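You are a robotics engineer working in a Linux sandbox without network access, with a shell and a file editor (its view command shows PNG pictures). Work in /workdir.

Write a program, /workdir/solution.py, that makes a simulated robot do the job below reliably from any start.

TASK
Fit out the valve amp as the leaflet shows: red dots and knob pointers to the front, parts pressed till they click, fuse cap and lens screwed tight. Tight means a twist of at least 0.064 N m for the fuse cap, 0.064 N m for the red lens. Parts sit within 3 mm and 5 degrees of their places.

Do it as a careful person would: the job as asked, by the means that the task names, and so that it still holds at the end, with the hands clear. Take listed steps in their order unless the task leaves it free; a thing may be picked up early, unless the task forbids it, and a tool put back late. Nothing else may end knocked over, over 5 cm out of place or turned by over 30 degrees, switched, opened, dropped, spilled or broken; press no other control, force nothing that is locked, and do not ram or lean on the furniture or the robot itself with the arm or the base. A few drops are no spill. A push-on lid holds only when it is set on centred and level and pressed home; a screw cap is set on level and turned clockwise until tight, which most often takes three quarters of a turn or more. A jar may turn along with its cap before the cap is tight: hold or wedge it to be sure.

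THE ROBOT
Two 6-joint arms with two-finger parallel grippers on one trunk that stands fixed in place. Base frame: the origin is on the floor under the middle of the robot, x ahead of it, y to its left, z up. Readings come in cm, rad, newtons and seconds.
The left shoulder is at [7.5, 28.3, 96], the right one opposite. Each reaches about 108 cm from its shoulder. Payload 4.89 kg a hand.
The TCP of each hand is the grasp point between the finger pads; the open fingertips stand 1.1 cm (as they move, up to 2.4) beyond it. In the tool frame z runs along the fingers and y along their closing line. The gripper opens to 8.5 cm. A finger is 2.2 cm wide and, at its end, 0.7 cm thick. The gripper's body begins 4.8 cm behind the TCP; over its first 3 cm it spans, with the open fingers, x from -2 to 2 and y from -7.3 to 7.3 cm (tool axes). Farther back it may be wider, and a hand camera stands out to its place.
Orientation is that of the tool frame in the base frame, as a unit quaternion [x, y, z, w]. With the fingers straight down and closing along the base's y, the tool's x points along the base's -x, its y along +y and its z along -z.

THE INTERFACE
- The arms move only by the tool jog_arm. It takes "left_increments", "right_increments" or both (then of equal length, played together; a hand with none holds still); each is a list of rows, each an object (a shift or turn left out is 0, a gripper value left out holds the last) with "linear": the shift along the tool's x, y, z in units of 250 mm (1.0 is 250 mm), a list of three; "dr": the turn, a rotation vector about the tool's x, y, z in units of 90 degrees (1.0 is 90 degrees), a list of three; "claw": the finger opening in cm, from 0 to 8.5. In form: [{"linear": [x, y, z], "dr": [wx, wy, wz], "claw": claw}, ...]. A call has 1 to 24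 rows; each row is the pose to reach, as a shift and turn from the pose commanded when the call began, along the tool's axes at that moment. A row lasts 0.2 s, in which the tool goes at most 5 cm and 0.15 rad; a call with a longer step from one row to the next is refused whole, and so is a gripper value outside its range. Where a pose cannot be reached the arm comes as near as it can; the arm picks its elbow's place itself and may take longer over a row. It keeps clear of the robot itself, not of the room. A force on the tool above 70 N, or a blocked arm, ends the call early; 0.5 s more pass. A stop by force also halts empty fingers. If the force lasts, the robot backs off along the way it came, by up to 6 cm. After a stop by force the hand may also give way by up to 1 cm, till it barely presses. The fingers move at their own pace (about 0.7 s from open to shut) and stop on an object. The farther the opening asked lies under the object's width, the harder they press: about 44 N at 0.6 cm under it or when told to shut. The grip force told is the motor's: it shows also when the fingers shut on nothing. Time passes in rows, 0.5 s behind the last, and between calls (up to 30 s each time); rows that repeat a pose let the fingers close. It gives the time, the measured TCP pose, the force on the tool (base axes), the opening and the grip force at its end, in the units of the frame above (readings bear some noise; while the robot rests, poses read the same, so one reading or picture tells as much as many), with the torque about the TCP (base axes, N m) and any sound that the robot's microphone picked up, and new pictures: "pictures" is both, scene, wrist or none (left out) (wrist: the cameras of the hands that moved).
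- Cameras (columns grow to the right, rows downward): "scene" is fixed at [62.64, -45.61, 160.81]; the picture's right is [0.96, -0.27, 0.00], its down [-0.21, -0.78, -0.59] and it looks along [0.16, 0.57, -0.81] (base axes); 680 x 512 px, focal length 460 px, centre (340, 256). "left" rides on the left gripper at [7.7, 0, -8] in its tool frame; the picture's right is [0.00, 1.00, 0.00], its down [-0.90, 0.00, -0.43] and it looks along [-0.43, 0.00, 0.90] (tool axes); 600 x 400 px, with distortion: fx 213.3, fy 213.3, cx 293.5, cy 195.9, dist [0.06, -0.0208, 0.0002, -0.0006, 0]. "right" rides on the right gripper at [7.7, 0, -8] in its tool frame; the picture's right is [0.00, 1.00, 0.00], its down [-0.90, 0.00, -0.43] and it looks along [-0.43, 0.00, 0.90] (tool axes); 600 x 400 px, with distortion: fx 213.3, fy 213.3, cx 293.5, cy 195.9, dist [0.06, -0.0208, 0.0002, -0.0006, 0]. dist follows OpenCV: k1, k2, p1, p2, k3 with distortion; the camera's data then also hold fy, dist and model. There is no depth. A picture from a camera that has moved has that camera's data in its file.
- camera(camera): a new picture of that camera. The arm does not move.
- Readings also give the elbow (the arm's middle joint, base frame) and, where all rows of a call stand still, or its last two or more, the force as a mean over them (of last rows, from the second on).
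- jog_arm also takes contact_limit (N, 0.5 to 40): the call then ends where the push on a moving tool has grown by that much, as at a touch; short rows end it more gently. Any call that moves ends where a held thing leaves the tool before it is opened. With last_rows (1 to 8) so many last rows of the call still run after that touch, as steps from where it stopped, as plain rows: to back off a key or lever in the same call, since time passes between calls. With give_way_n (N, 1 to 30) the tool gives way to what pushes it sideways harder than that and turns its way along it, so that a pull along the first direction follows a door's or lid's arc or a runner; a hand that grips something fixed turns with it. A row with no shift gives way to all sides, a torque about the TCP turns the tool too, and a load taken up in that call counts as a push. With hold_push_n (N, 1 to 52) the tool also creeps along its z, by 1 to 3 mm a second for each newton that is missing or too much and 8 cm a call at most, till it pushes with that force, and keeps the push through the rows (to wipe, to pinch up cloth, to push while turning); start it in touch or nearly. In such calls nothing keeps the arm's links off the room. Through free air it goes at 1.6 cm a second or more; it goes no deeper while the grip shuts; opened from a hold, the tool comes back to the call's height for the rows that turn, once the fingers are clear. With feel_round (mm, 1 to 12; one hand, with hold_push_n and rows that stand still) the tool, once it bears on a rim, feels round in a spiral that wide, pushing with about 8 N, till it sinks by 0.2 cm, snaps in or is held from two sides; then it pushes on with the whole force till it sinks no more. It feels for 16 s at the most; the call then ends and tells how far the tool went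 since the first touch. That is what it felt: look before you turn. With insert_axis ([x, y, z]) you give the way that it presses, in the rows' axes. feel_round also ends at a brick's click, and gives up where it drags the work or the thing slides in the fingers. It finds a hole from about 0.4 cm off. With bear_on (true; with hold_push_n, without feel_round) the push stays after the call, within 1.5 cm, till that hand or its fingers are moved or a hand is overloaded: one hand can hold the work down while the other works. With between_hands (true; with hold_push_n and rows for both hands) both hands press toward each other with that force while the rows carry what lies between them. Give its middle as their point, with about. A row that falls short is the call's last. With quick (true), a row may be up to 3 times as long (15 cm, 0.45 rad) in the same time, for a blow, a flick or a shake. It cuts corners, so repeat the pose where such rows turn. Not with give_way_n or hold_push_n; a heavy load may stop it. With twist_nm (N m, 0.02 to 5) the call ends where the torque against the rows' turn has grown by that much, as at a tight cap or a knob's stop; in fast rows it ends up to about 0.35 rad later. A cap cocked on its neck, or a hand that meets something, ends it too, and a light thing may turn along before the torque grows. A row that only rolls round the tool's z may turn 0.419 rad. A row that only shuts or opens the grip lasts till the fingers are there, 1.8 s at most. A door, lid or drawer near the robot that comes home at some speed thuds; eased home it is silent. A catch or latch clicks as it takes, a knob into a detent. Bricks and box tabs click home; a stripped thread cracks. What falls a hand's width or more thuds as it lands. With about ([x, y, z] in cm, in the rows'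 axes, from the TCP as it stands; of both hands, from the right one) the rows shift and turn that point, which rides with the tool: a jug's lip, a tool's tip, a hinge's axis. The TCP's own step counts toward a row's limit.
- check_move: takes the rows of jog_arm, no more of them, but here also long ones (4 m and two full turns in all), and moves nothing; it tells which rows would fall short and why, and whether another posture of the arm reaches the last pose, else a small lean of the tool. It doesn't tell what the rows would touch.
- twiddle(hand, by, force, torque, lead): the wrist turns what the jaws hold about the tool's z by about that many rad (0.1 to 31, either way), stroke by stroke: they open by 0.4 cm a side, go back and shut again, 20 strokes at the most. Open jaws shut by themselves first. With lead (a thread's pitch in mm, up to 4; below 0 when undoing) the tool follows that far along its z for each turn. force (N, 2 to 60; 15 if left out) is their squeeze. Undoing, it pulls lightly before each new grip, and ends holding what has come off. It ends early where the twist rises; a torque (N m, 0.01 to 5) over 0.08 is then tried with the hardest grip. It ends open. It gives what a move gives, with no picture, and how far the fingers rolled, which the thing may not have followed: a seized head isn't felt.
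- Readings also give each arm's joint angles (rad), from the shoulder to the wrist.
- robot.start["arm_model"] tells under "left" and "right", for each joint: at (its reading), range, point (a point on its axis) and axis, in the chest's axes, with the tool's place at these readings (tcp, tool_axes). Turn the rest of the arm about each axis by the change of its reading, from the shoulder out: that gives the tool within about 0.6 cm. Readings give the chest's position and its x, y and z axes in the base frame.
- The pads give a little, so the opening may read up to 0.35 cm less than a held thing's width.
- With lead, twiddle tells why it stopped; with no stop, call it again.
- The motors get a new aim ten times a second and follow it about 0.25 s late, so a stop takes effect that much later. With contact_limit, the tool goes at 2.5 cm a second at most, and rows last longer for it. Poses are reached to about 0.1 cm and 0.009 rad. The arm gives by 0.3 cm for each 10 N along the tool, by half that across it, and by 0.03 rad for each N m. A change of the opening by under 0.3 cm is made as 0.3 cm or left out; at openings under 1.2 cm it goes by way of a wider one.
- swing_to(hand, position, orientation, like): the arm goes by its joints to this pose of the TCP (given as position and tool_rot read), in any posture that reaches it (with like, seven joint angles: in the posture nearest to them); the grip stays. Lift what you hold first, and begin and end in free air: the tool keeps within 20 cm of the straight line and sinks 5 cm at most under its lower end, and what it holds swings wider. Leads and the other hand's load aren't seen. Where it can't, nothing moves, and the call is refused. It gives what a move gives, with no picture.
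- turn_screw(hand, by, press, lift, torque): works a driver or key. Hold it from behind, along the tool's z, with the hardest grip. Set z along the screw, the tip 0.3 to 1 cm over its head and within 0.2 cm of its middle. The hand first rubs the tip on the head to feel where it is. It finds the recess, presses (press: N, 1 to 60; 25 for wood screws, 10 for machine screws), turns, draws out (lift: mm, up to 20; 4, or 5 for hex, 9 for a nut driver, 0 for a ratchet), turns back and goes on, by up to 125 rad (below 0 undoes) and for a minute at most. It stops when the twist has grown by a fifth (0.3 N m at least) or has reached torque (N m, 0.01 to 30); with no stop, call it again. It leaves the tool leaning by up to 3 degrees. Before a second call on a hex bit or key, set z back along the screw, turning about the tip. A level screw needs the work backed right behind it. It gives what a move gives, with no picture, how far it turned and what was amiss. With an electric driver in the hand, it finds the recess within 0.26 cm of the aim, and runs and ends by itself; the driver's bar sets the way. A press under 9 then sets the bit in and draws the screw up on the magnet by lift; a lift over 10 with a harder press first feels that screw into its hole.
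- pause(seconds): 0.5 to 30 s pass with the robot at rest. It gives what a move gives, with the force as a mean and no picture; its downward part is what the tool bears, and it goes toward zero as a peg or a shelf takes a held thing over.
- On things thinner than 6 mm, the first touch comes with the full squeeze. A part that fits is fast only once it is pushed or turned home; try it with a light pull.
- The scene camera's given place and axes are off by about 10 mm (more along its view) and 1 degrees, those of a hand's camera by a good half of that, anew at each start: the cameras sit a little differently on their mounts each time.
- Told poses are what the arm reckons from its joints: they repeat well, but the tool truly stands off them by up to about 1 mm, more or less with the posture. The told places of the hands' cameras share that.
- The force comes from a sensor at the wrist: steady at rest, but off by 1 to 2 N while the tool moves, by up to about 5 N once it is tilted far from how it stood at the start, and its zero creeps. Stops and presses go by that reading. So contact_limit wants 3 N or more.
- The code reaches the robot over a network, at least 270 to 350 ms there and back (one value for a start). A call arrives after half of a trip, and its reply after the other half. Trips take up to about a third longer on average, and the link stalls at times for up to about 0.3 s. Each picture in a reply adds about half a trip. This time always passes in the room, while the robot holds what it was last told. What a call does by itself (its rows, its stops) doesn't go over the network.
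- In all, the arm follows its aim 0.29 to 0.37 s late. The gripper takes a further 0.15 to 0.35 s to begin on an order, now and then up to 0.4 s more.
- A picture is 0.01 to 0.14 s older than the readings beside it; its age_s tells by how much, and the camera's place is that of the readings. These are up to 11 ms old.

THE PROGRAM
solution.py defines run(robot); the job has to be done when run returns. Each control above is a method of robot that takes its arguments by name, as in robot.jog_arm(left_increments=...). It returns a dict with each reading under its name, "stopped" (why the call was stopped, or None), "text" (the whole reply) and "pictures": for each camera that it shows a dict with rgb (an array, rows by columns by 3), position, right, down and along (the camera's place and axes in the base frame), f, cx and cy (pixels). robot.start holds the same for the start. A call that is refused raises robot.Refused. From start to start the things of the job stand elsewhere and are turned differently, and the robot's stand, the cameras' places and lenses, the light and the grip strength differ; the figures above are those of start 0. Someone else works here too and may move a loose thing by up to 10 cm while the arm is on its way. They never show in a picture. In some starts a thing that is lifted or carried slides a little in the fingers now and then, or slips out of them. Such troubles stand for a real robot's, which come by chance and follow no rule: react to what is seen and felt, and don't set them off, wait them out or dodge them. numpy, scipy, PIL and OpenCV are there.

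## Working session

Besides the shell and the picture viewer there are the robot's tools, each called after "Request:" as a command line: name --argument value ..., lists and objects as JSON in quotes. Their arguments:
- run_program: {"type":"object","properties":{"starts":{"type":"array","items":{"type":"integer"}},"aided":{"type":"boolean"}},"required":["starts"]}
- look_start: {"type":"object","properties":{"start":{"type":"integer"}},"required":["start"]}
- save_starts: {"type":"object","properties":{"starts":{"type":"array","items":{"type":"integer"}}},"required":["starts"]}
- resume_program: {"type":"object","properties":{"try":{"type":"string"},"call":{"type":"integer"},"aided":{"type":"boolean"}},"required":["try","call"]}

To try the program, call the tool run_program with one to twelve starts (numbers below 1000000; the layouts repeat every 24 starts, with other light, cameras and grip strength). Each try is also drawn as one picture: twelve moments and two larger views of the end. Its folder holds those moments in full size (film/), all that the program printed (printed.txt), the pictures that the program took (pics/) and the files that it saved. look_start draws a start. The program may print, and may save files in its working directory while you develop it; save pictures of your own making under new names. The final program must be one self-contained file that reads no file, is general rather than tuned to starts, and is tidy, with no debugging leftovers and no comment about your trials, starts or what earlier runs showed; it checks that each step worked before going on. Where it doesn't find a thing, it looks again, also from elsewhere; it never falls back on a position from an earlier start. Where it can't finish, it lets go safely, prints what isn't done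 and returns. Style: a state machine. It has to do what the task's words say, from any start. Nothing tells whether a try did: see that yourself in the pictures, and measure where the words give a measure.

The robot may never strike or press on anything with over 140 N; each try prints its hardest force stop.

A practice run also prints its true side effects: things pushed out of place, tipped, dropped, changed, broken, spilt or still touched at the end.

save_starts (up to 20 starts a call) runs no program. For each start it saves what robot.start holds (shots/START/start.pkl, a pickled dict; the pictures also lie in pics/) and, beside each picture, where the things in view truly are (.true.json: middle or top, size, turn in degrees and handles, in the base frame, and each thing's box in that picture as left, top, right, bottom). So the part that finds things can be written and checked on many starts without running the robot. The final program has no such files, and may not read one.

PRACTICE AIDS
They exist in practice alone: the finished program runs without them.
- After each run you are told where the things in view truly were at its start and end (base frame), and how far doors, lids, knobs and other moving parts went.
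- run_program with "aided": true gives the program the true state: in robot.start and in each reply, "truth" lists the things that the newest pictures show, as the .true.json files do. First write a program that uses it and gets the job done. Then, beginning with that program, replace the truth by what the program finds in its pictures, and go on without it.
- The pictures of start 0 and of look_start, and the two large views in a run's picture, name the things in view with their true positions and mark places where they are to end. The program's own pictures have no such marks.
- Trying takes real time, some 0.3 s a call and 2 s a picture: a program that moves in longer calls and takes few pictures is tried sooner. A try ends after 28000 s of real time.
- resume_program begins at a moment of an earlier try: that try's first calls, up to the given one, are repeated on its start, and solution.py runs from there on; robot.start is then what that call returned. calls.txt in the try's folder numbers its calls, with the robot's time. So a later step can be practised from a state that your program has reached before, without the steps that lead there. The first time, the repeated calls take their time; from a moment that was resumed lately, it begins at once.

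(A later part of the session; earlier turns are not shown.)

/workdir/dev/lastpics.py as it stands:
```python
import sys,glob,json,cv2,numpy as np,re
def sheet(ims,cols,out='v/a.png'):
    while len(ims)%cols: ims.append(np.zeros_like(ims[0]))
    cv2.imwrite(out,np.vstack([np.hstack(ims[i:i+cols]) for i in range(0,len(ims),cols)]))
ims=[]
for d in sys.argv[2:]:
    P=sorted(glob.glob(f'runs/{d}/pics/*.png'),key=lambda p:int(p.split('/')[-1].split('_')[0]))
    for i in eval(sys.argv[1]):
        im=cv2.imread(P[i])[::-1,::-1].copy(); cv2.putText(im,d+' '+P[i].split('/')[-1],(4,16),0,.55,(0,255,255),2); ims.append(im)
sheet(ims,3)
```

Request:
run_program --starts '[204,205,206,207,208,209,210,211]' --aided false

```text
start 204: the program ran to its end; ended at 2251 s after 1051 calls; force stops 0; side effects: none; picture: runs/041_start204/film.png
truly, at the start (base frame, cm): mains fuse middle [68.0, -12.5, 76.1], turned -90.0 degrees; black power valve middle [83.5, 43.5, 79.2], turned -65.0 degrees; black power valve middle [83.5, 37.0, 79.2], turned -120.0 degrees; brown rectifier valve middle [83.5, 30.5, 79.2], turned -75.0 degrees; can capacitor middle [73.1, 51.7, 75.6], turned -174.0 degrees; can capacitor middle [76.5, 33.5, 78.2], turned -55.0 degrees; small valve middle [68.5, 43.0, 77.5], turned -70.0 degrees; valve shield middle [69.1, -17.4, 75.9], turned 62.0 degrees; small valve middle [68.5, 37.0, 77.5], turned -115.0 degrees; valve shield middle [85.3, -13.2, 75.9], turned -153.0 degrees; small valve middle [68.5, 31.0, 77.5], turned -60.0 degrees; valve shield middle [94.1, -19.6, 75.4], turned 22.0 degrees; cream knob middle [79.3, -11.5, 75.3], turned -60.0 degrees; cream knob middle [79.3, -16.9, 75.3], turned -130.0 degrees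; cream knob middle [79.3, -22.3, 75.3], turned -105.0 degrees; cream knob middle [73.8, -11.5, 75.3], turned -40.0 degrees
truly, at the end (base frame, cm): mains fuse middle [68.9, -4.5, 81.3], turned -75.0 degrees; black power valve middle [82.4, 20.1, 84.3], turned -90.0 degrees; black power valve middle [82.4, 14.3, 84.3], turned -91.0 degrees; brown rectifier valve middle [82.4, 8.5, 84.3], turned -90.0 degrees; can capacitor middle [74.5, -3.7, 83.3], turned -89.0 degrees; can capacitor middle [74.5, 2.7, 83.3], turned -91.0 degrees; small valve middle [74.6, 9.5, 82.6], turned -91.0 degrees; valve shield middle [74.6, 9.5, 82.8], turned 135.0 degrees; valve shield middle [74.6, 20.7, 82.8], turned -107.0 degrees; valve shield middle [74.6, 15.1, 82.8], turned -132.0 degrees; cream knob middle [69.0, 6.0, 80.8], turned -91.0 degrees; cream knob middle [69.0, 16.0, 80.8], turned -89.0 degrees; cream knob middle [69.0, 21.0, 80.8], turned -90.0 degrees; cream knob middle [69.0, 11.0, 80.8], turned -91.0 degrees; fuse cap middle [68.9, -4.5, 82.2], turned 20.0 degrees; red lens middle [68.9, 0.9, 80.8], turned -158.0 degrees
power valve fitted
power valve fitted
rectifier fitted
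cage fitted
capacitor fitted
the capacitor has slid in the fingers
capacitor fitted
small valve fitted
small valve fitted
small valve fitted
shield fitted
shield fitted
carry: the left arm did not get through: stopped in row 4 (left hand): the held thing left the tool; the commanded pose is now the measured one
the shield is no longer where it was
pick: the shield does not show at its place
shield fitted
knob fitted
knob fitted
knob fitted
knob fitted
fuse fitted
fuse cap fitted
lens fitted

start 205: the program ran to its end; ended at 2134 s after 1038 calls; force stops 1, the hardest at 70 N; side effects: none; picture: runs/041_start205/film.png
truly, at the start (base frame, cm): mains fuse middle [73.0, -12.5, 76.1], turned -90.0 degrees; black power valve middle [88.5, 43.5, 79.2], turned -65.0 degrees; black power valve middle [88.5, 37.0, 79.2], turned -120.0 degrees; brown rectifier valve middle [88.5, 30.5, 79.2], turned -75.0 degrees; can capacitor middle [86.5, 51.1, 75.6], turned -20.0 degrees; can capacitor middle [66.6, 32.2, 75.6], turned 71.0 degrees; small valve middle [73.5, 43.0, 77.5], turned -70.0 degrees; valve shield middle [71.4, -21.8, 75.9], turned -106.0 degrees; small valve middle [73.5, 37.0, 77.5], turned -115.0 degrees; valve shield middle [98.5, -21.4, 75.4], turned 137.0 degrees; small valve middle [73.5, 31.0, 77.5], turned -60.0 degrees; valve shield middle [96.4, -13.2, 75.4], turned -81.0 degrees; cream knob middle [84.3, -11.5, 75.3], turned -60.0 degrees; cream knob middle [84.3, -16.9, 75.3], turned -130.0 degrees; cream knob middle [84.3, -22.3, 75.3], turned -105.0 degrees; cream knob middle [78.8, -11.5, 75.3], turned -40.0 degrees
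truly, at the end (base frame, cm): mains fuse middle [73.9, -4.5, 81.3], turned -90.0 degrees; black power valve middle [87.4, 20.1, 84.3], turned -90.0 degrees; black power valve middle [87.3, 14.3, 84.3], turned -90.0 degrees; brown rectifier valve middle [87.3, 8.5, 84.3], turned -90.0 degrees; can capacitor middle [79.5, 2.7, 83.3], turned -91.0 degrees; can capacitor middle [79.5, -3.7, 83.3], turned -90.0 degrees; small valve middle [79.5, 9.5, 82.6], turned -90.0 degrees; valve shield middle [79.6, 20.7, 82.8], turned -138.0 degrees; small valve middle [79.6, 15.1, 82.6], turned -92.0 degrees; valve shield middle [79.6, 15.1, 82.8], turned 164.0 degrees; small valve middle [79.6, 20.7, 82.6], turned -91.0 degrees; valve shield middle [79.5, 9.5, 82.8], turned 164.0 degrees; cream knob middle [73.9, 6.0, 80.8], turned -91.0 degrees; cream knob middle [74.0, 16.0, 80.8], turned -90.0 degrees; cream knob middle [74.0, 21.0, 80.8], turned -89.0 degrees; cream knob middle [73.9, 11.0, 80.8], turned -90.0 degrees
power valve fitted
power valve fitted
rectifier fitted
cage fitted
capacitor fitted
capacitor fitted
small valve fitted
small valve fitted
small valve fitted
shield fitted
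shield fitted
shield fitted
knob fitted
knob fitted
knob fitted
knob fitted
fuse fitted
fuse cap fitted
lens fitted

start 206: the program ran to its end; ended at 2419 s after 1199 calls; force stops 0; side effects: none; picture: runs/041_start206/film.png
truly, at the start (base frame, cm): mains fuse middle [73.0, -12.5, 76.1], turned -90.0 degrees; black power valve middle [88.5, 43.5, 79.2], turned -65.0 degrees; black power valve middle [88.5, 37.0, 79.2], turned -120.0 degrees; brown rectifier valve middle [88.5, 30.5, 79.2], turned -75.0 degrees; can capacitor middle [77.2, 43.8, 76.1], turned 2.0 degrees; can capacitor middle [84.9, 52.8, 75.6], turned 175.0 degrees; small valve middle [73.5, 43.0, 77.5], turned -70.0 degrees; valve shield middle [90.8, -13.1, 75.9], turned -31.0 degrees; small valve middle [73.5, 37.0, 77.5], turned -115.0 degrees; valve shield middle [73.3, -21.8, 75.9], turned -31.0 degrees; small valve middle [73.5, 31.0, 77.5], turned -60.0 degrees; valve shield middle [96.1, -17.4, 75.4], turned -12.0 degrees; cream knob middle [84.3, -11.5, 75.3], turned -60.0 degrees; cream knob middle [84.3, -16.9, 75.3], turned -130.0 degrees; cream knob middle [84.3, -22.3, 75.3], turned -105.0 degrees; cream knob middle [78.8, -11.5, 75.3], turned -40.0 degrees
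truly, at the end (base frame, cm): mains fuse middle [73.9, -4.5, 81.3], turned -90.0 degrees; black power valve middle [87.4, 20.1, 84.3], turned -90.0 degrees; black power valve middle [87.4, 14.3, 84.3], turned -90.0 degrees; brown rectifier valve middle [87.4, 8.5, 84.3], turned -91.0 degrees; can capacitor middle [79.5, -3.7, 83.3], turned -90.0 degrees; can capacitor middle [79.5, 2.7, 83.3], turned -89.0 degrees; small valve middle [79.6, 9.5, 82.6], turned -89.0 degrees; valve shield middle [79.6, 15.1, 82.8], turned 69.0 degrees; small valve middle [79.6, 15.1, 82.6], turned -90.0 degrees; valve shield middle [79.6, 20.7, 82.8], turned 165.0 degrees; small valve middle [79.6, 20.7, 82.6], turned -90.0 degrees; valve shield middle [79.6, 9.5, 82.8], turned -115.0 degrees; cream knob middle [74.0, 6.0, 80.8], turned -90.0 degrees; cream knob middle [74.0, 11.0, 80.8], turned -93.0 degrees; cream knob middle [74.0, 21.0, 80.8], turned -91.0 degrees; cream knob middle [74.0, 16.0, 80.8], turned -90.0 degrees
power valve fitted
power valve fitted
rectifier fitted
the cage has slid in the fingers
cage fitted
capacitor fitted
capacitor fitted
small valve fitted
small valve fitted
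small valve fitted
shield fitted
carry: the right arm did not get through: stopped in row 7 (right hand): the held thing left the tool; the commanded pose is now the measured one
the shield is no longer where it was
shield fitted
shield fitted
knob fitted
knob fitted
knob fitted
knob fitted
fuse fitted
fuse cap fitted
lens fitted

start 207: the program ran to its end; ended at 1897 s after 956 calls; force stops 0; side effects: none; picture: runs/041_start207/film.png
truly, at the start (base frame, cm): mains fuse middle [68.0, -12.5, 76.1], turned -90.0 degrees; black power valve middle [83.5, 43.5, 79.2], turned -65.0 degrees; black power valve middle [83.5, 37.0, 79.2], turned -120.0 degrees; brown rectifier valve middle [83.5, 30.5, 79.2], turned -75.0 degrees; can capacitor middle [66.9, 51.9, 75.6], turned 168.0 degrees; can capacitor middle [76.5, 33.5, 78.2], turned -55.0 degrees; small valve middle [68.5, 43.0, 77.5], turned -70.0 degrees; valve shield middle [85.3, -11.5, 77.4], turned -90.0 degrees; small valve middle [68.5, 37.0, 77.5], turned -115.0 degrees; valve shield middle [93.3, -31.0, 75.4], turned 60.0 degrees; small valve middle [68.5, 31.0, 77.5], turned -60.0 degrees; valve shield middle [92.4, -15.5, 75.4], turned -84.0 degrees; cream knob middle [79.3, -11.5, 75.3], turned -60.0 degrees; cream knob middle [79.3, -16.9, 75.3], turned -130.0 degrees; cream knob middle [79.3, -22.3, 75.3], turned -105.0 degrees; cream knob middle [73.8, -11.5, 75.3], turned -40.0 degrees
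truly, at the end (base frame, cm): black power valve middle [82.4, 20.0, 84.3], turned -90.0 degrees; black power valve middle [82.3, 14.2, 84.3], turned -90.0 degrees; brown rectifier valve middle [82.3, 8.4, 84.3], turned -90.0 degrees; can capacitor middle [74.5, -3.8, 83.3], turned -90.0 degrees; can capacitor middle [74.5, 2.6, 83.4], turned -90.0 degrees; small valve middle [74.5, 9.4, 82.6], turned -90.0 degrees; valve shield middle [74.6, 20.6, 82.8], turned -90.0 degrees; small valve middle [74.5, 15.0, 82.6], turned -91.0 degrees; valve shield middle [74.5, 15.0, 82.8], turned -166.0 degrees; small valve middle [74.6, 20.6, 82.6], turned -92.0 degrees; valve shield middle [74.5, 9.4, 82.8], turned -120.0 degrees; cream knob middle [68.9, 6.0, 80.8], turned -91.0 degrees; cream knob middle [68.9, 11.0, 80.8], turned -90.0 degrees; cream knob middle [69.0, 21.0, 80.8], turned -90.0 degrees; cream knob middle [68.9, 16.0, 80.8], turned -91.0 degrees; fuse cap middle [68.9, -4.5, 82.2], turned 75.0 degrees
power valve fitted
power valve fitted
rectifier fitted
cage fitted
capacitor fitted
capacitor fitted
small valve fitted
small valve fitted
small valve fitted
shield fitted
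shield fitted
shield fitted
knob fitted
knob fitted
knob fitted
knob fitted
fuse fitted
fuse cap fitted
lens fitted

start 208: the program ran to its end; ended at 2467 s after 1189 calls; force stops 0; side effects: none; picture: runs/041_start208/film.png
truly, at the start (base frame, cm): mains fuse middle [35.7, -60.5, 76.1], turned -135.0 degrees; black power valve middle [86.3, -31.8, 79.2], turned -110.0 degrees; black power valve middle [81.7, -36.4, 79.2], turned -165.0 degrees; brown rectifier valve middle [77.1, -41.0, 79.2], turned -120.0 degrees; can capacitor middle [90.4, -22.1, 75.6], turned -45.0 degrees; can capacitor middle [89.0, -14.3, 75.6], turned -135.0 degrees; small valve middle [75.3, -21.6, 77.5], turned -115.0 degrees; valve shield middle [46.0, -75.0, 75.9], turned 52.0 degrees; small valve middle [71.1, -25.8, 77.5], turned -160.0 degrees; valve shield middle [48.8, -83.0, 75.4], turned 21.0 degrees; small valve middle [66.8, -30.1, 77.5], turned -105.0 degrees; valve shield middle [40.9, -89.7, 75.4], turned -115.0 degrees; cream knob middle [44.4, -67.7, 75.3], turned -105.0 degrees; cream knob middle [40.6, -71.6, 75.3], turned -175.0 degrees; cream knob middle [36.8, -75.4, 75.3], turned -150.0 degrees; cream knob middle [40.5, -63.9, 75.3], turned -85.0 degrees
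truly, at the end (base frame, cm): black power valve middle [64.8, -51.6, 84.3], turned -132.0 degrees; black power valve middle [68.9, -47.5, 84.3], turned -135.0 degrees; brown rectifier valve middle [60.7, -55.7, 84.3], turned -134.0 degrees; can capacitor middle [46.5, -58.9, 83.3], turned -133.0 degrees; can capacitor middle [51.0, -54.3, 83.4], turned -133.0 degrees; small valve middle [55.8, -49.5, 82.6], turned -133.0 degrees; valve shield middle [55.8, -49.5, 82.8], turned -152.0 degrees; small valve middle [59.8, -45.6, 82.6], turned -133.0 degrees; valve shield middle [63.8, -41.6, 82.8], turned 135.0 degrees; small valve middle [63.8, -41.6, 82.6], turned -133.0 degrees; valve shield middle [59.8, -45.6, 82.8], turned 89.0 degrees; cream knob middle [49.4, -48.0, 80.8], turned -134.0 degrees; cream knob middle [56.5, -41.0, 80.8], turned -133.0 degrees; cream knob middle [60.0, -37.4, 80.8], turned -136.0 degrees; cream knob middle [52.9, -44.5, 80.8], turned -133.0 degrees; fuse cap middle [42.0, -55.5, 82.2], turned 179.0 degrees
power valve fitted
power valve fitted
rectifier fitted
cage fitted
capacitor fitted
pick: the capacitor does not show at its place
the capacitor is no longer where it was
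capacitor fitted
small valve fitted
small valve fitted
small valve fitted
shield fitted
shield fitted
shield fitted
knob fitted
knob fitted
knob fitted
knob fitted
fuse fitted
fuse cap fitted
lens fitted

start 209: the program ran to its end; ended at 1596 s after 880 calls; force stops 1, the hardest at 70 N; side effects: none; picture: runs/041_start209/film.png
truly, at the start (base frame, cm): mains fuse middle [78.0, -7.5, 76.1], turned -90.0 degrees; black power valve middle [93.5, 48.5, 79.2], turned -65.0 degrees; black power valve middle [93.5, 42.0, 79.2], turned -120.0 degrees; brown rectifier valve middle [93.5, 35.5, 79.2], turned -75.0 degrees; can capacitor middle [82.4, 46.3, 76.1], turned 1.0 degrees; can capacitor middle [79.2, 59.1, 75.6], turned 28.0 degrees; small valve middle [78.5, 48.0, 77.5], turned -70.0 degrees; valve shield middle [100.7, -12.5, 75.4], turned -91.0 degrees; small valve middle [78.5, 42.0, 77.5], turned -115.0 degrees; valve shield middle [102.5, -20.4, 75.4], turned 89.0 degrees; small valve middle [78.5, 36.0, 77.5], turned -60.0 degrees; valve shield middle [95.3, -17.3, 77.4], turned -90.0 degrees; cream knob middle [89.3, -6.5, 75.3], turned -60.0 degrees; cream knob middle [89.3, -11.9, 75.3], turned -130.0 degrees; cream knob middle [89.3, -17.3, 75.3], turned -105.0 degrees; cream knob middle [83.8, -6.5, 75.3], turned -40.0 degrees
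truly, at the end (base frame, cm): mains fuse middle [78.0, -7.5, 76.1], turned -90.0 degrees; black power valve middle [92.3, 19.3, 84.3], turned -90.0 degrees; black power valve middle [92.3, 25.1, 84.3], turned -90.0 degrees; brown rectifier valve middle [92.3, 13.5, 84.3], turned -90.0 degrees; can capacitor middle [84.7, 7.7, 83.3], turned -90.0 degrees; can capacitor middle [73.6, 72.5, 75.6], turned -80.0 degrees; small valve middle [78.5, 48.0, 77.5], turned -70.0 degrees; valve shield middle [100.7, -12.5, 75.4], turned -91.0 degrees; small valve middle [78.5, 42.0, 77.5], turned -115.0 degrees; valve shield middle [102.5, -20.4, 75.4], turned 89.0 degrees; small valve middle [78.5, 36.0, 77.5], turned -60.0 degrees; valve shield middle [95.3, -17.3, 77.4], turned -90.0 degrees; cream knob middle [89.3, -6.5, 75.3], turned -60.0 degrees; cream knob middle [89.3, -11.9, 75.3], turned -130.0 degrees; cream knob middle [89.3, -17.3, 75.3], turned -105.0 degrees; cream knob middle [83.8, -6.5, 75.3], turned -40.0 degrees
power valve fitted
power valve fitted
rectifier fitted
cage fitted
carry: the left arm did not get through: stopped in row 6 (left hand): the held thing left the tool; the commanded pose is now the measured one
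the capacitor is no longer where it was
capacitor fitted
inspect: no way to move the capacitor
inspect: no way to move the capacitor
inspect: no way to move the capacitor
inspect: no way to move the capacitor
inspect: no way to move the capacitor
the capacitor is no longer where it was
inspect: no way to move the capacitor
inspect: no way to move the capacitor
inspect: no way to move the capacitor
inspect: no way to move the capacitor
inspect: no way to move the capacitor
the capacitor is no longer where it was
inspect: no way to move the capacitor
inspect: no way to move the capacitor
inspect: no way to move the capacitor
inspect: no way to move the capacitor
not done: capacitor, small valve, small valve, small valve, shield, shield, shield, knob, knob, knob, knob, fuse, fuse cap, lens

start 210: the program ran to its end; ended at 2228 s after 1070 calls; force stops 0; side effects: none; picture: runs/041_start210/film.png
truly, at the start (base frame, cm): mains fuse middle [68.0, -12.5, 76.1], turned -90.0 degrees; black power valve middle [83.5, 43.5, 79.2], turned -65.0 degrees; black power valve middle [83.5, 37.0, 79.2], turned -120.0 degrees; brown rectifier valve middle [83.5, 30.5, 79.2], turned -75.0 degrees; can capacitor middle [75.9, 53.2, 75.6], turned 162.0 degrees; can capacitor middle [64.7, 53.0, 75.6], turned 172.0 degrees; small valve middle [68.5, 43.0, 77.5], turned -70.0 degrees; valve shield middle [84.0, -17.7, 75.9], turned -154.0 degrees; small valve middle [68.5, 37.0, 77.5], turned -115.0 degrees; valve shield middle [90.8, -19.2, 75.4], turned -4.0 degrees; small valve middle [68.5, 31.0, 77.5], turned -60.0 degrees; valve shield middle [66.3, -21.3, 75.9], turned 116.0 degrees; cream knob middle [79.3, -11.5, 75.3], turned -60.0 degrees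; cream knob middle [79.3, -16.9, 75.3], turned -130.0 degrees; cream knob middle [79.3, -22.3, 75.3], turned -105.0 degrees; cream knob middle [73.8, -11.5, 75.3], turned -40.0 degrees
truly, at the end (base frame, cm): mains fuse middle [68.9, -4.5, 81.3], turned -75.0 degrees; black power valve middle [82.4, 20.1, 84.3], turned -91.0 degrees; black power valve middle [82.4, 14.3, 84.3], turned -90.0 degrees; brown rectifier valve middle [82.4, 8.5, 84.3], turned -91.0 degrees; can capacitor middle [74.6, 2.7, 83.3], turned -91.0 degrees; can capacitor middle [74.5, -3.7, 83.3], turned -91.0 degrees; small valve middle [74.6, 9.5, 82.6], turned -91.0 degrees; valve shield middle [74.6, 20.7, 82.8], turned -167.0 degrees; small valve middle [74.6, 15.1, 82.6], turned -92.0 degrees; valve shield middle [74.6, 9.5, 82.8], turned -161.0 degrees; small valve middle [74.6, 20.7, 82.6], turned -91.0 degrees; valve shield middle [74.6, 15.1, 82.8], turned 125.0 degrees; cream knob middle [69.0, 6.0, 80.8], turned -91.0 degrees; cream knob middle [69.0, 21.0, 80.8], turned -89.0 degrees; cream knob middle [69.0, 16.0, 80.8], turned -91.0 degrees; cream knob middle [69.0, 11.0, 80.8], turned -89.0 degrees
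power valve fitted
power valve fitted
rectifier fitted
cage fitted
capacitor fitted
capacitor fitted
small valve fitted
small valve fitted
small valve fitted
shield fitted
shield fitted
shield fitted
knob fitted
knob fitted
knob fitted
knob fitted
fuse fitted
fuse cap fitted
lens fitted

start 211: the program ran to its end; ended at 2214 s after 1090 calls; force stops 0; side effects: none; picture: runs/041_start211/film.png
truly, at the start (base frame, cm): mains fuse middle [78.0, -7.5, 76.1], turned -90.0 degrees; black power valve middle [93.5, 48.5, 79.2], turned -65.0 degrees; black power valve middle [93.5, 42.0, 79.2], turned -120.0 degrees; brown rectifier valve middle [93.5, 35.5, 79.2], turned -75.0 degrees; can capacitor middle [91.8, 56.3, 75.6], turned 166.0 degrees; can capacitor middle [83.7, 57.6, 75.6], turned -94.0 degrees; small valve middle [78.5, 48.0, 77.5], turned -70.0 degrees; valve shield middle [78.5, -14.0, 75.9], turned -104.0 degrees; small valve middle [78.5, 42.0, 77.5], turned -115.0 degrees; valve shield middle [95.3, -11.9, 77.4], turned -90.0 degrees; small valve middle [78.5, 36.0, 77.5], turned -60.0 degrees; valve shield middle [94.0, -16.7, 75.9], turned 131.0 degrees; cream knob middle [89.3, -6.5, 75.3], turned -60.0 degrees; cream knob middle [89.3, -11.9, 75.3], turned -130.0 degrees; cream knob middle [89.3, -17.3, 75.3], turned -105.0 degrees; cream knob middle [83.8, -6.5, 75.3], turned -40.0 degrees
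truly, at the end (base frame, cm): black power valve middle [92.4, 19.3, 84.3], turned -90.0 degrees; black power valve middle [92.4, 25.1, 84.3], turned -91.0 degrees; brown rectifier valve middle [92.4, 13.5, 84.3], turned -89.0 degrees; can capacitor middle [84.5, 1.3, 83.3], turned -89.0 degrees; can capacitor middle [84.5, 7.7, 83.3], turned -90.0 degrees; valve shield middle [84.6, 20.1, 82.8], turned -153.0 degrees; valve shield middle [84.6, 25.7, 82.8], turned -59.0 degrees; valve shield middle [84.6, 14.5, 82.8], turned -164.0 degrees; cream knob middle [79.0, 11.0, 80.8], turned -91.0 degrees; cream knob middle [79.0, 16.0, 80.8], turned -91.0 degrees; cream knob middle [79.0, 21.0, 80.8], turned -91.0 degrees; cream knob middle [79.0, 26.0, 80.8], turned -91.0 degrees; fuse cap middle [78.9, 0.5, 82.2], turned 74.0 degrees; red lens middle [78.9, 5.9, 80.8], turned -166.0 degrees; valve guard middle [92.4, 19.3, 84.7], turned -90.0 degrees
power valve fitted
power valve fitted
rectifier fitted
cage fitted
capacitor fitted
capacitor fitted
small valve fitted
small valve fitted
small valve fitted
shield fitted
shield fitted
shield fitted
knob fitted
knob fitted
knob fitted
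knob fitted
fuse fitted
fuse cap fitted
lens fitted
```

View /workdir/runs/041_start209/film.png

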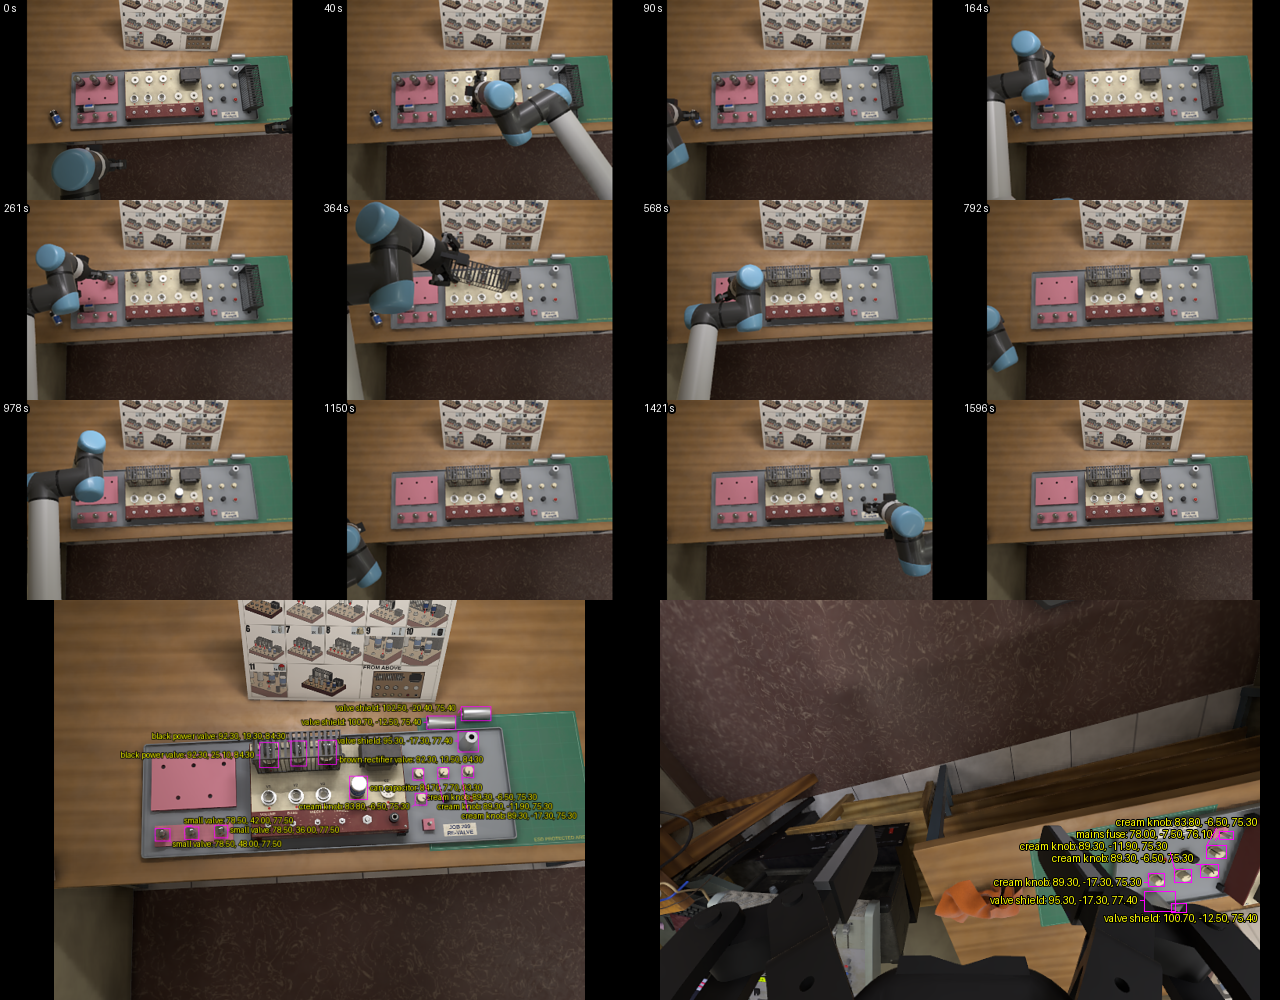

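```bash
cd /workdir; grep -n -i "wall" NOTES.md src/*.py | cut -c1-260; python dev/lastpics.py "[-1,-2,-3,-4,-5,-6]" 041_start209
```

```text
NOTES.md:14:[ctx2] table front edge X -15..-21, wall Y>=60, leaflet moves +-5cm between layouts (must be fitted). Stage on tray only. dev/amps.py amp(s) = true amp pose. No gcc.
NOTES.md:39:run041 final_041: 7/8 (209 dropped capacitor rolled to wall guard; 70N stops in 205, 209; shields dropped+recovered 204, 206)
src/b_models.py:27:WALL = box((-200, 200), (59, 99), (-100, 100))
src/b_models.py:50:    def wall(self, z, radius, paint=None, weight=1):
src/b_models.py:51:        """A cylinder's or cone's wall from z[0] to z[1]; `weight` is that of its two edges."""
src/b_models.py:64:        """Where the wall's edges would run on past its ends, if they belonged to something longer."""
src/b_models.py:103:        """The streak of light along a lying part's bare metal wall, midway between the camera and the zenith."""
src/b_models.py:108:        """A wall that has no edges across it."""
src/b_models.py:199:    look = Look().wall((1.05, 2.8), 1.58, base, weight=2).ring(1.05, 1.58, -1, weight=1.5).ring(2.8, 1.58, weight=1.5)
src/b_models.py:200:    look.wall((0.1, 1.0), 0.95).wall((3.9, 6.9), 0.9, "glass", weight=1.3)
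src/b_models.py:202:        look.wall((z0, z1), (r0, r1), weight=0.7)
src/b_models.py:231:                 Look().wall((1.05, 2.8), 1.55, "black").wall((2.8, 7.0), 1.55, "can").ring(1.08, 1.55, -1)
src/b_models.py:237:                   Look().wall((0, 0.5), 0.55, weight=3).wall((0, 0.5), 0.2)
src/b_models.py:239:                   .wall((0.8, 4.4), 1.03).wall((4.4, 5.05), (1.03, 0.72)).wall((5.05, 5.5), (0.22, 0.05), weight=2)
src/b_models.py:240:                   .wall((0.9, 4.8), 0.8, "glass", weight=0).ring(0.72, 1.0, -1)
src/b_models.py:246:              Look().wall((0, 5.8), 1.39, "metal").ring(0, 1.39, -1).ring(5.77, 1.36, 1)
src/b_models.py:252:            Look().wall((0.25, 1.7), (0.98, 0.9), "cream").ring(0.1, 1.18, -1).ring(1.7, 0.9, 1)
src/b_models.py:257:            Look().wall((0, 0.65), 0.3, "metal").wall((0.65, 2.55), 0.3).wall((2.55, 3.2), 0.3, "metal")
src/b_models.py:262:                Look().wall((0, 2.3), 0.93, "black").ring(0, 0.93, -1).ring(2.3, 0.93, 1)
src/b_models.py:267:            Look().wall((0, 0.9), 0.88, "metal").ring(0, 0.88, -1).ring(0.9, 0.88, 1).ring(0.95, 0.7)
src/d_bench.py:127:        guards = [WALL] + [LEAFLET_ZONE] * (not self.leaflet) + [self.unseen] * bool(self.unseen)
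src/e_motion.py:239:        """Whether the held part, lifted a little, meets a wall on either side."""
```

View /workdir/v/a.png

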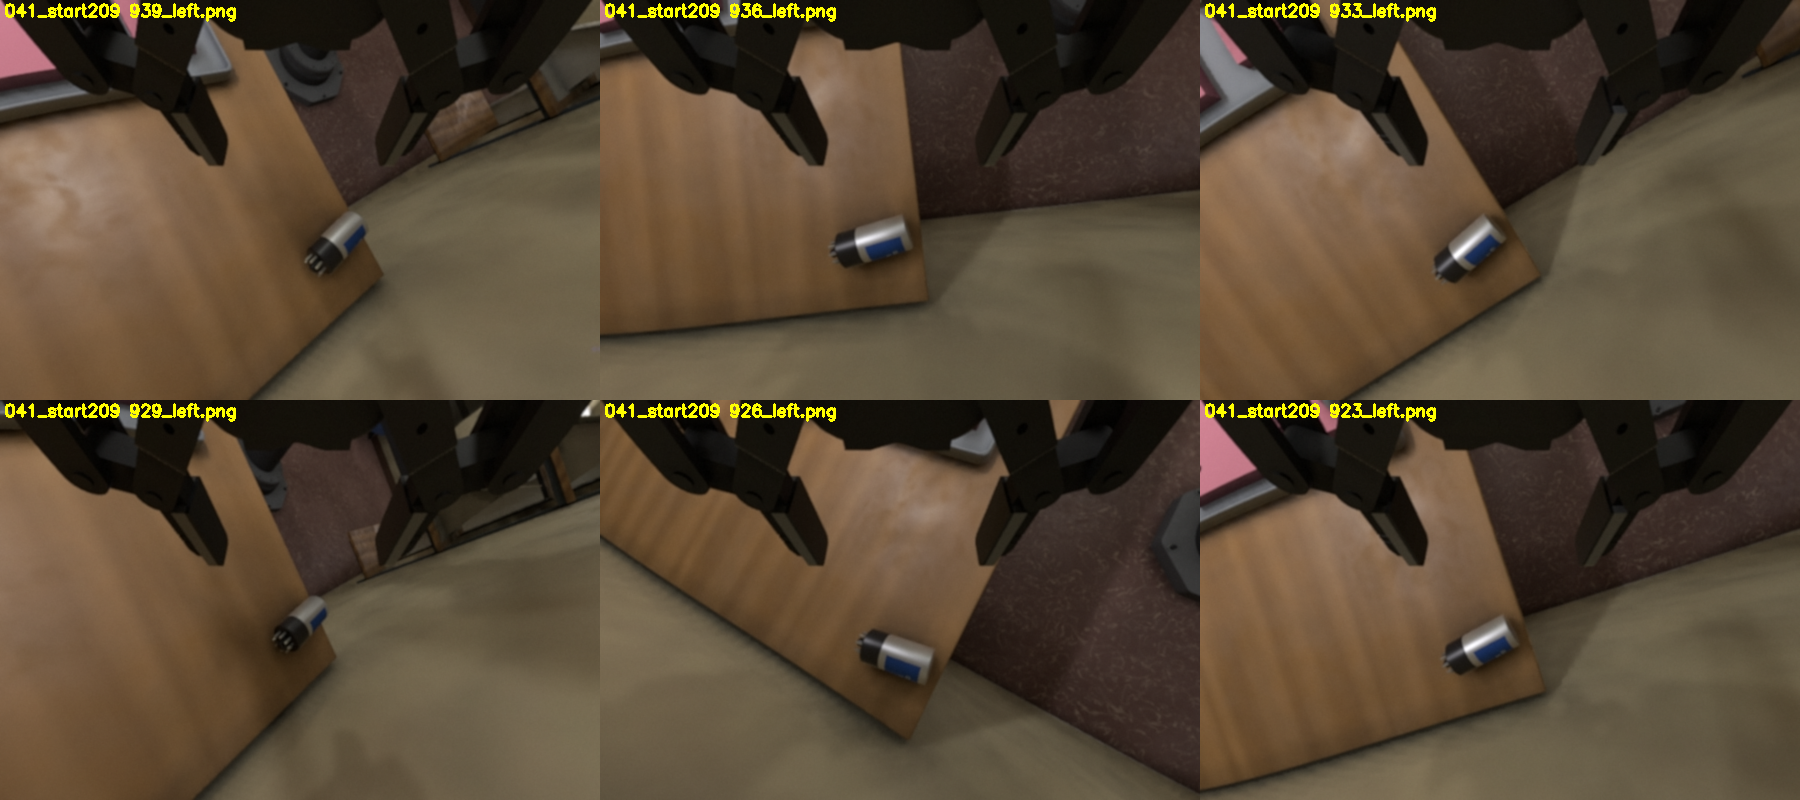

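```bash
cd /workdir && sed -n 1,135p src/c_vision.py; sed -n 200,290p src/d_bench.py; grep -h "held thing" runs/0[23][0-9]_*/printed.txt | wc -l; for d in runs/02[3-9]_* runs/03[0-5]_*; do [ -f $d/log.txt ] && grep -q "## carry.*held thing" $d/log.txt && echo $d $(grep -B8 "## carry.*held thing" $d/log.txt | grep "exam\|plan" | tail -2 | cut -c6-70); done
```

```text
# ---------------------------------------------------------------- pictures

USUAL_ERROR = np.array([0.5, 0.5, 1.0] + [0.012] * 3 + [0.12] * 3)


@dataclass
class Camera:
    """A camera's error of place, and how it sees the tray's grey.

    The error is a shift and a rotation vector in its own axes, then its arm's offset in the base's axes."""
    error: np.ndarray = field(default_factory=lambda: np.zeros(9))
    grey: np.ndarray = field(default_factory=lambda: np.full(3, 120.0))

    @property
    def arm_offset(self):
        return shift(*self.error[6:])

    def corrected(self, told):
        return self.arm_offset @ told @ shift(*self.error[:3]) @ spin(self.error[3:6])


@lru_cache(None)
def pixel_rays(lens, width, height):
    """Unit rays, in the camera's axes, through every second pixel."""
    pixels = np.stack(np.meshgrid(np.arange(0, width, 2.0), np.arange(0, height, 2.0)), -1)
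    return lens_rays(lens, pixels.reshape(-1, 2)).astype(np.float32)


def lens_rays(lens, pixels):
    f, cx, cy, *distortion = lens
    matrix = np.array([[f, 0, cx], [0, f, cy], [0, 0, 1]])
    flat = cv2.undistortPoints(np.reshape(pixels, (-1, 1, 2)), matrix, np.array(distortion))[:, 0]
    return unit(np.c_[flat, np.ones(len(flat))])


class View:
    """One picture with the place it was taken from; `screens` are the robot's solids in it."""

    def __init__(self, picture, camera, screens, tool=None):
        self.rgb, self.camera, self.screens, self.tool = picture["rgb"], camera, screens, tool
        self.told = aimed(picture["position"], picture["along"], picture["right"])
        self.lens = (picture["f"], picture["cx"], picture["cy"], *picture.get("dist", np.zeros(5)))
        self.size, self.maps = np.array(self.rgb.shape[1::-1]), {}
        self.relocate()

    def relocate(self):
        self.pose = self.camera.corrected(self.told)
        self.eye = origin(self.pose)

    def project(self, points):
        """Pixels of points; those behind the camera or far out of the picture get -99."""
        f, cx, cy, k1, k2, p1, p2, _ = (float(value) for value in self.lens)
        local = (points - self.eye.astype(points.dtype)) @ self.pose[:3, :3].astype(points.dtype)
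        depth = np.maximum(local[..., 2], 1e-3)
        x, y = local[..., 0] / depth, local[..., 1] / depth
        r2 = x * x + y * y
        scale = 1 + k1 * r2 + k2 * r2 * r2 + 2 * p1 * y + 2 * p2 * x
        pixels = np.stack([cx + f * (x * scale + p2 * r2), cy + f * (y * scale + p1 * r2)], -1)
        pixels[r2 > 3] = -99
        return pixels

    def on_level(self, pixels, height):
        rays = lens_rays(self.lens, pixels) @ self.pose[:3, :3].T
        return self.eye + rays * ((height - self.eye[2]) / np.minimum(rays[:, 2:], -1e-3))

    def depth_of(self, solids):
        """The distance to the nearest of these solids and the robot's, for every second pixel."""
        rays = pixel_rays(self.lens, *self.size) @ self.pose[:3, :3].T.astype(np.float32)
        depth = np.full(len(rays), 999, np.float32)
        for solid in [*solids, *self.screens]:
            way = origin(solid.pose) - self.eye
            cone = np.sqrt(max(dot(way, way) - dot(solid.half, solid.half), 0))
            hit = np.flatnonzero(rays @ way.astype(np.float32) > (cone or -np.inf))
            depth[hit] = np.minimum(depth[hit], solid.depth(self.eye, rays[hit]))
        return depth.reshape(-1, (self.size[0] + 1) // 2)

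    @cached_property
    def dots(self):
        """Pixels of small, bright red spots on a light ground."""
        red, green, _ = cv2.split(cv2.GaussianBlur(self.rgb.astype(np.float32), (0, 0), 0.6))
        ground = cv2.morphologyEx(green, cv2.MORPH_CLOSE, cv2.getStructuringElement(cv2.MORPH_ELLIPSE, (17, 17)))
        redness = np.clip((red - green) / (ground + 10) - 0.1, 0, None)
        light = (green > 0.75 * ground) & (red < 1.25 * green) & (ground > 70)
        spots = (redness > 0.08) & (green < 0.85 * ground) & (red > 0.65 * ground)
        count, labels, stats, _ = cv2.connectedComponentsWithStats(spots.astype(np.uint8))
        found = []
        for i in range(1, count):
            x, y, width, height, area = stats[i]
            if area < 3 or max(width, height) > 18 or min(x, y, *(self.size - [x + width, y + height])) < 4:
                continue
            window = np.s_[y - 3:y + height + 3, x - 3:x + width + 3]
            away = cv2.distanceTransform((labels[window] != i).astype(np.uint8), cv2.DIST_L2, 3)
            if light[window][(away > 1.5) & (away < 3)].mean() > 0.6:
                moments = cv2.moments(redness[window] * (away < 1.5))
                found.append((x - 3 + moments["m10"] / moments["m00"], y - 3 + moments["m01"] / moments["m00"]))
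        return np.reshape(found, (-1, 2))

    @cached_property
    def edges(self):
        """Edge strength from 0 to 1, as a vector at twice the angle of the gradient."""
        image = np.log(cv2.GaussianBlur(self.rgb.astype(np.float32), (0, 0), 0.8) + 20)
        grey = image.mean(2, keepdims=True)
        image = grey + 1.5 * (image - grey)
        x, y = cv2.Sobel(image, -1, 1, 0, scale=1 / 8), cv2.Sobel(image, -1, 0, 1, scale=1 / 8)
        doubled = np.dstack([(x * x - y * y).mean(2), 2 * (x * y).mean(2)])
        strength = np.sqrt(length(doubled)) + 1e-6
        peak = cv2.GaussianBlur(cv2.dilate(strength, np.ones((3, 3))), (0, 0), 0.7)
        noise = 0.008 + 1.5 * np.median(strength)
        return doubled * ((strength / peak) ** 2 / (strength ** 2 + noise ** 2))[..., None]

    @cached_property
    def busy(self):
        """How strong the strongest edge near every second pixel is."""
        return cv2.dilate(cv2.GaussianBlur(length(self.edges), (0, 0), 1), np.ones((25, 25)))[::2, ::2] * 1.5

    @cached_property
    def tones(self):
        """Lightness, redness and yellowness, as logarithms relative to the tray's grey."""
        red, green, blue = cv2.split(np.log((cv2.GaussianBlur(self.rgb.astype(np.float32), (0, 0), 0.8) + 6)
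                                            / (self.camera.grey + 6)))
        return np.dstack([(red + green + blue) / 3, red - green, green - blue]).astype(np.float32)

    @cached_property
    def texture(self):
        """Fine detail, with its contrast evened out."""
        tones = self.tones * np.float32([1, 1.5, 1.5])
        detail = cv2.GaussianBlur(tones, (0, 0), 0.5) - cv2.GaussianBlur(tones, (0, 0), 2)
        contrast = np.sqrt(cv2.GaussianBlur(dot(detail, detail), (0, 0), 2) + 0.05 ** 2)
        return np.dstack([detail / contrast[..., None], 2 * self.edges])

    @cached_property
    def commonness(self):
        """The density of each pixel's tone among those of the picture."""
        if merits.max() > PLAIN:
            self.leaflet = box((-21.3, 21.3), (-2, 0.3), (0, 30)).moved(poses(rows)[merits.argmax()])

    def likely_spots(self, kind, evidence, near, reach):
        """A grid of ways that the part may stand or lie, where the pictures show its colour and some edge."""
        step = float(np.clip(0.45 * kind.radius, 0.25, 1))
        x, y = grid(np.arange(-22, 32 if self.backdrop else 27, step), np.arange(-52, 59, step))
        floor = place(self.amp, vectors(x, y, TABLE + 3))
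        wanted = np.ones(len(x), bool)
        if self.leaflet:
            along, ahead, _ = place(inverse(self.leaflet.pose), floor).T
            wanted = (ahead > 2) | (np.abs(along) > 22)
        if near is not None:
            wanted &= length((floor - near)[:, :2]) < reach
        for part in self.fitted:
            wanted &= part.solid.distance(vectors(x, y, part.middle[2])) > 0
        x, y = x[wanted], y[wanted]
        paints = set(kind.look.table[1]) - set(EDGES)
        ways = [(UPRIGHT, [0]), (LYING, range(0, 360, 15 if kind.height > 3 else 30))]
        ways = [(UPRIGHT, range(0, 180, 10))] if kind is CAGE else ways + [(INVERTED, [0])] * kind.flat_topped
        spots = []
        for stance, headings in ways:
            middles = place(self.amp @ resting(kind, vectors(x, y, 0, stance, 0, 0)), [kind.height / 2 * UP])[:, 0]
            votes = np.zeros((3, len(x)))
            for one in evidence:
                pixels = one.view.project(middles)
                colour = np.max([one.view.read(paint, 1.5, pixels) for paint in paints], 0)
                votes += np.array([np.ones(len(x)), colour, sample(one.view.busy, pixels / 2)]) * (
                    one.shows(middles, pixels) / length(middles - one.view.eye) ** 2)
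            likely = np.flatnonzero((votes[1] > -0.25 * votes[0]) & (votes[2] > 0.3 * votes[0]))
            index, yaw = grid(likely, headings)
            spots.append(vectors(x[index.astype(int)], y[index.astype(int)], yaw, stance, 0, 0))
        return np.concatenate(spots)

    def refine(self, kind, spots, evidence):
        """Let the spots move to where the pictures fit best; gives parts, best first."""
        loose = (spots[:, 3] == LYING) | (spots[:, 5] != 0)
        swings = (loose | (kind is CAGE)) * 18 / max(kind.height, 2)
        free = vectors(0.25, 0.25, swings * np.where(spots[:, 3] == LYING, 1, 1 + 6 * loose), 0,
                       0.08 * loose + 0.03, 0.7 * swings * loose)[:, None]
        free *= np.clip(kind.radius, 0.6, 1.3) * np.where(spots[:, 3] == IN_HOLE, 0.4, 1)[:, None, None]

        def merit(rows, blur):
            doubt = 0.03 * (rows[:, 4] / 0.3) ** 2 + 0.02 * (rows[:, 5] / 8) ** 2
            return judge(kind, self.amp @ resting(kind, rows), evidence, blur) - np.minimum(doubt, 0.03 + 0.15 * doubt)

        spots = climb(lambda rows: merit(rows, 1.5), spots, 1.2 * free, 3, 24)[0]
        spots, merits = climb(lambda rows: merit(rows, 0), spots, 0.4 * free, 4, 32)
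        return sorted(self.parts_at(kind, spots, merits), key=lambda part: -part.merit)

    def in_holes(self, kind, views):
        """The parts of this kind that stand in their holes."""
        parts = self.refine(kind, hole_spots(kind.holes), self.evidence(views)) if kind.holes else []
        return [part for part in parts if part.merit > 0.8 * FAINT]

    def search(self, kind, views, near=None, reach=14, but=None):
        """Places where a part of this kind may be, the likeliest first: anywhere, or near a point."""
        evidence = self.evidence(views, but)
        spots = self.likely_spots(kind, evidence, near, reach)
        if not len(spots):
            return []

        def doubt(rows):
            poses = self.amp @ resting(kind, rows)
            merits = judge(kind, poses, evidence, blur, stride)
            return oddness(kind, rows) + self.mimicry(kind, poses, blur, stride) - merits

        blur = 1.5 if kind is FUSE else 2.5
        for stride, keep in ((5, 3000), (1, 600)):
            spots = spots[np.argsort(in_batches(doubt, spots, 20000))[:keep]]
        chosen = spots[:1]
        for spot in spots:
            alike = chosen[(chosen[:, 3] == spot[3]) & (np.abs(wrap(chosen[:, 2] - spot[2])) < 50)]
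            if len(chosen) < min(3 * reach, 36) and not (length(alike[:, :2] - spot[:2]) < kind.radius).any():
                chosen = np.r_[chosen, [spot]]
        if near is not None:
            below = [seat for seat in kind.seats if length((place(self.amp, [seat])[0] - near)[:2]) < 2]
            chosen = np.concatenate([chosen, *[seat_spots(kind, seat) for seat in below]])
        parts = [self.doubted(part, evidence) for part in self.refine(kind, chosen, evidence) if part.merit > FAINT]
        parts = [replace(part, merit=part.merit - self.mimicry(kind, part.pose[None])[0]) for part in parts]
        parts = [part for part in parts if part.merit > least_merit(kind, part.spot) and self.has_room(part)]
        return sorted(parts, key=lambda part: oddness(kind, part.spot) - part.merit)

    def polish(self, part, views, but=None):
        """The part as these views show it at about its spot, whichever way round that is."""
        kind, evidence = part.kind, self.evidence(views, but or part)
        along = np.r_[outward(part.spot[2])[:2], 0, 0, 0, 0] * (part.stance == LYING) * min(0.1 * kind.height, 0.7)
        spots = np.array([part.spot + step * along for step in (-2, -1, 0, 0, 1, 2)])
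        uneven = np.ptp(level_at(part.spot[:3] + kind.radius * outward(np.arange(0, 360, 30)))) > 0.3
        if part.stance in (UPRIGHT, INVERTED) and uneven and kind is not CAGE:
            spots = np.r_[spots, vectors(*part.spot[:2], np.arange(0, 360, 45), part.stance, 0, 8)]
6
runs/025_start24 exam l 3 capacitor [ 7. 23.8 72.8 1. 0. -1.6] m0.34 ERR[-0 plan 11.3 left tilt53 lean35 tip5.2 w 3.2 -> [ 0. 25. 180.
runs/028_start32 exam l 2 small valve [ -8. 22.5 180. 3. 0. 0. ] m0.3 plan 1.4 left tilt0 lean0 tip1.9 w 2.1 -> None
runs/029_start121 exam l 2 capacitor [ 0.1 25. 180. 3. -0. 0. ] m0.37 plan 1.3 left tilt0 lean0 tip2.6 w 3.2 -> None
runs/032_start171 exam r 2 lens [ -8.1 -7.7 344.9 0. 0.1 4.1] m0.31 plan 3.5 right tilt0 lean4 tip0.1 w 1.8 -> None
```

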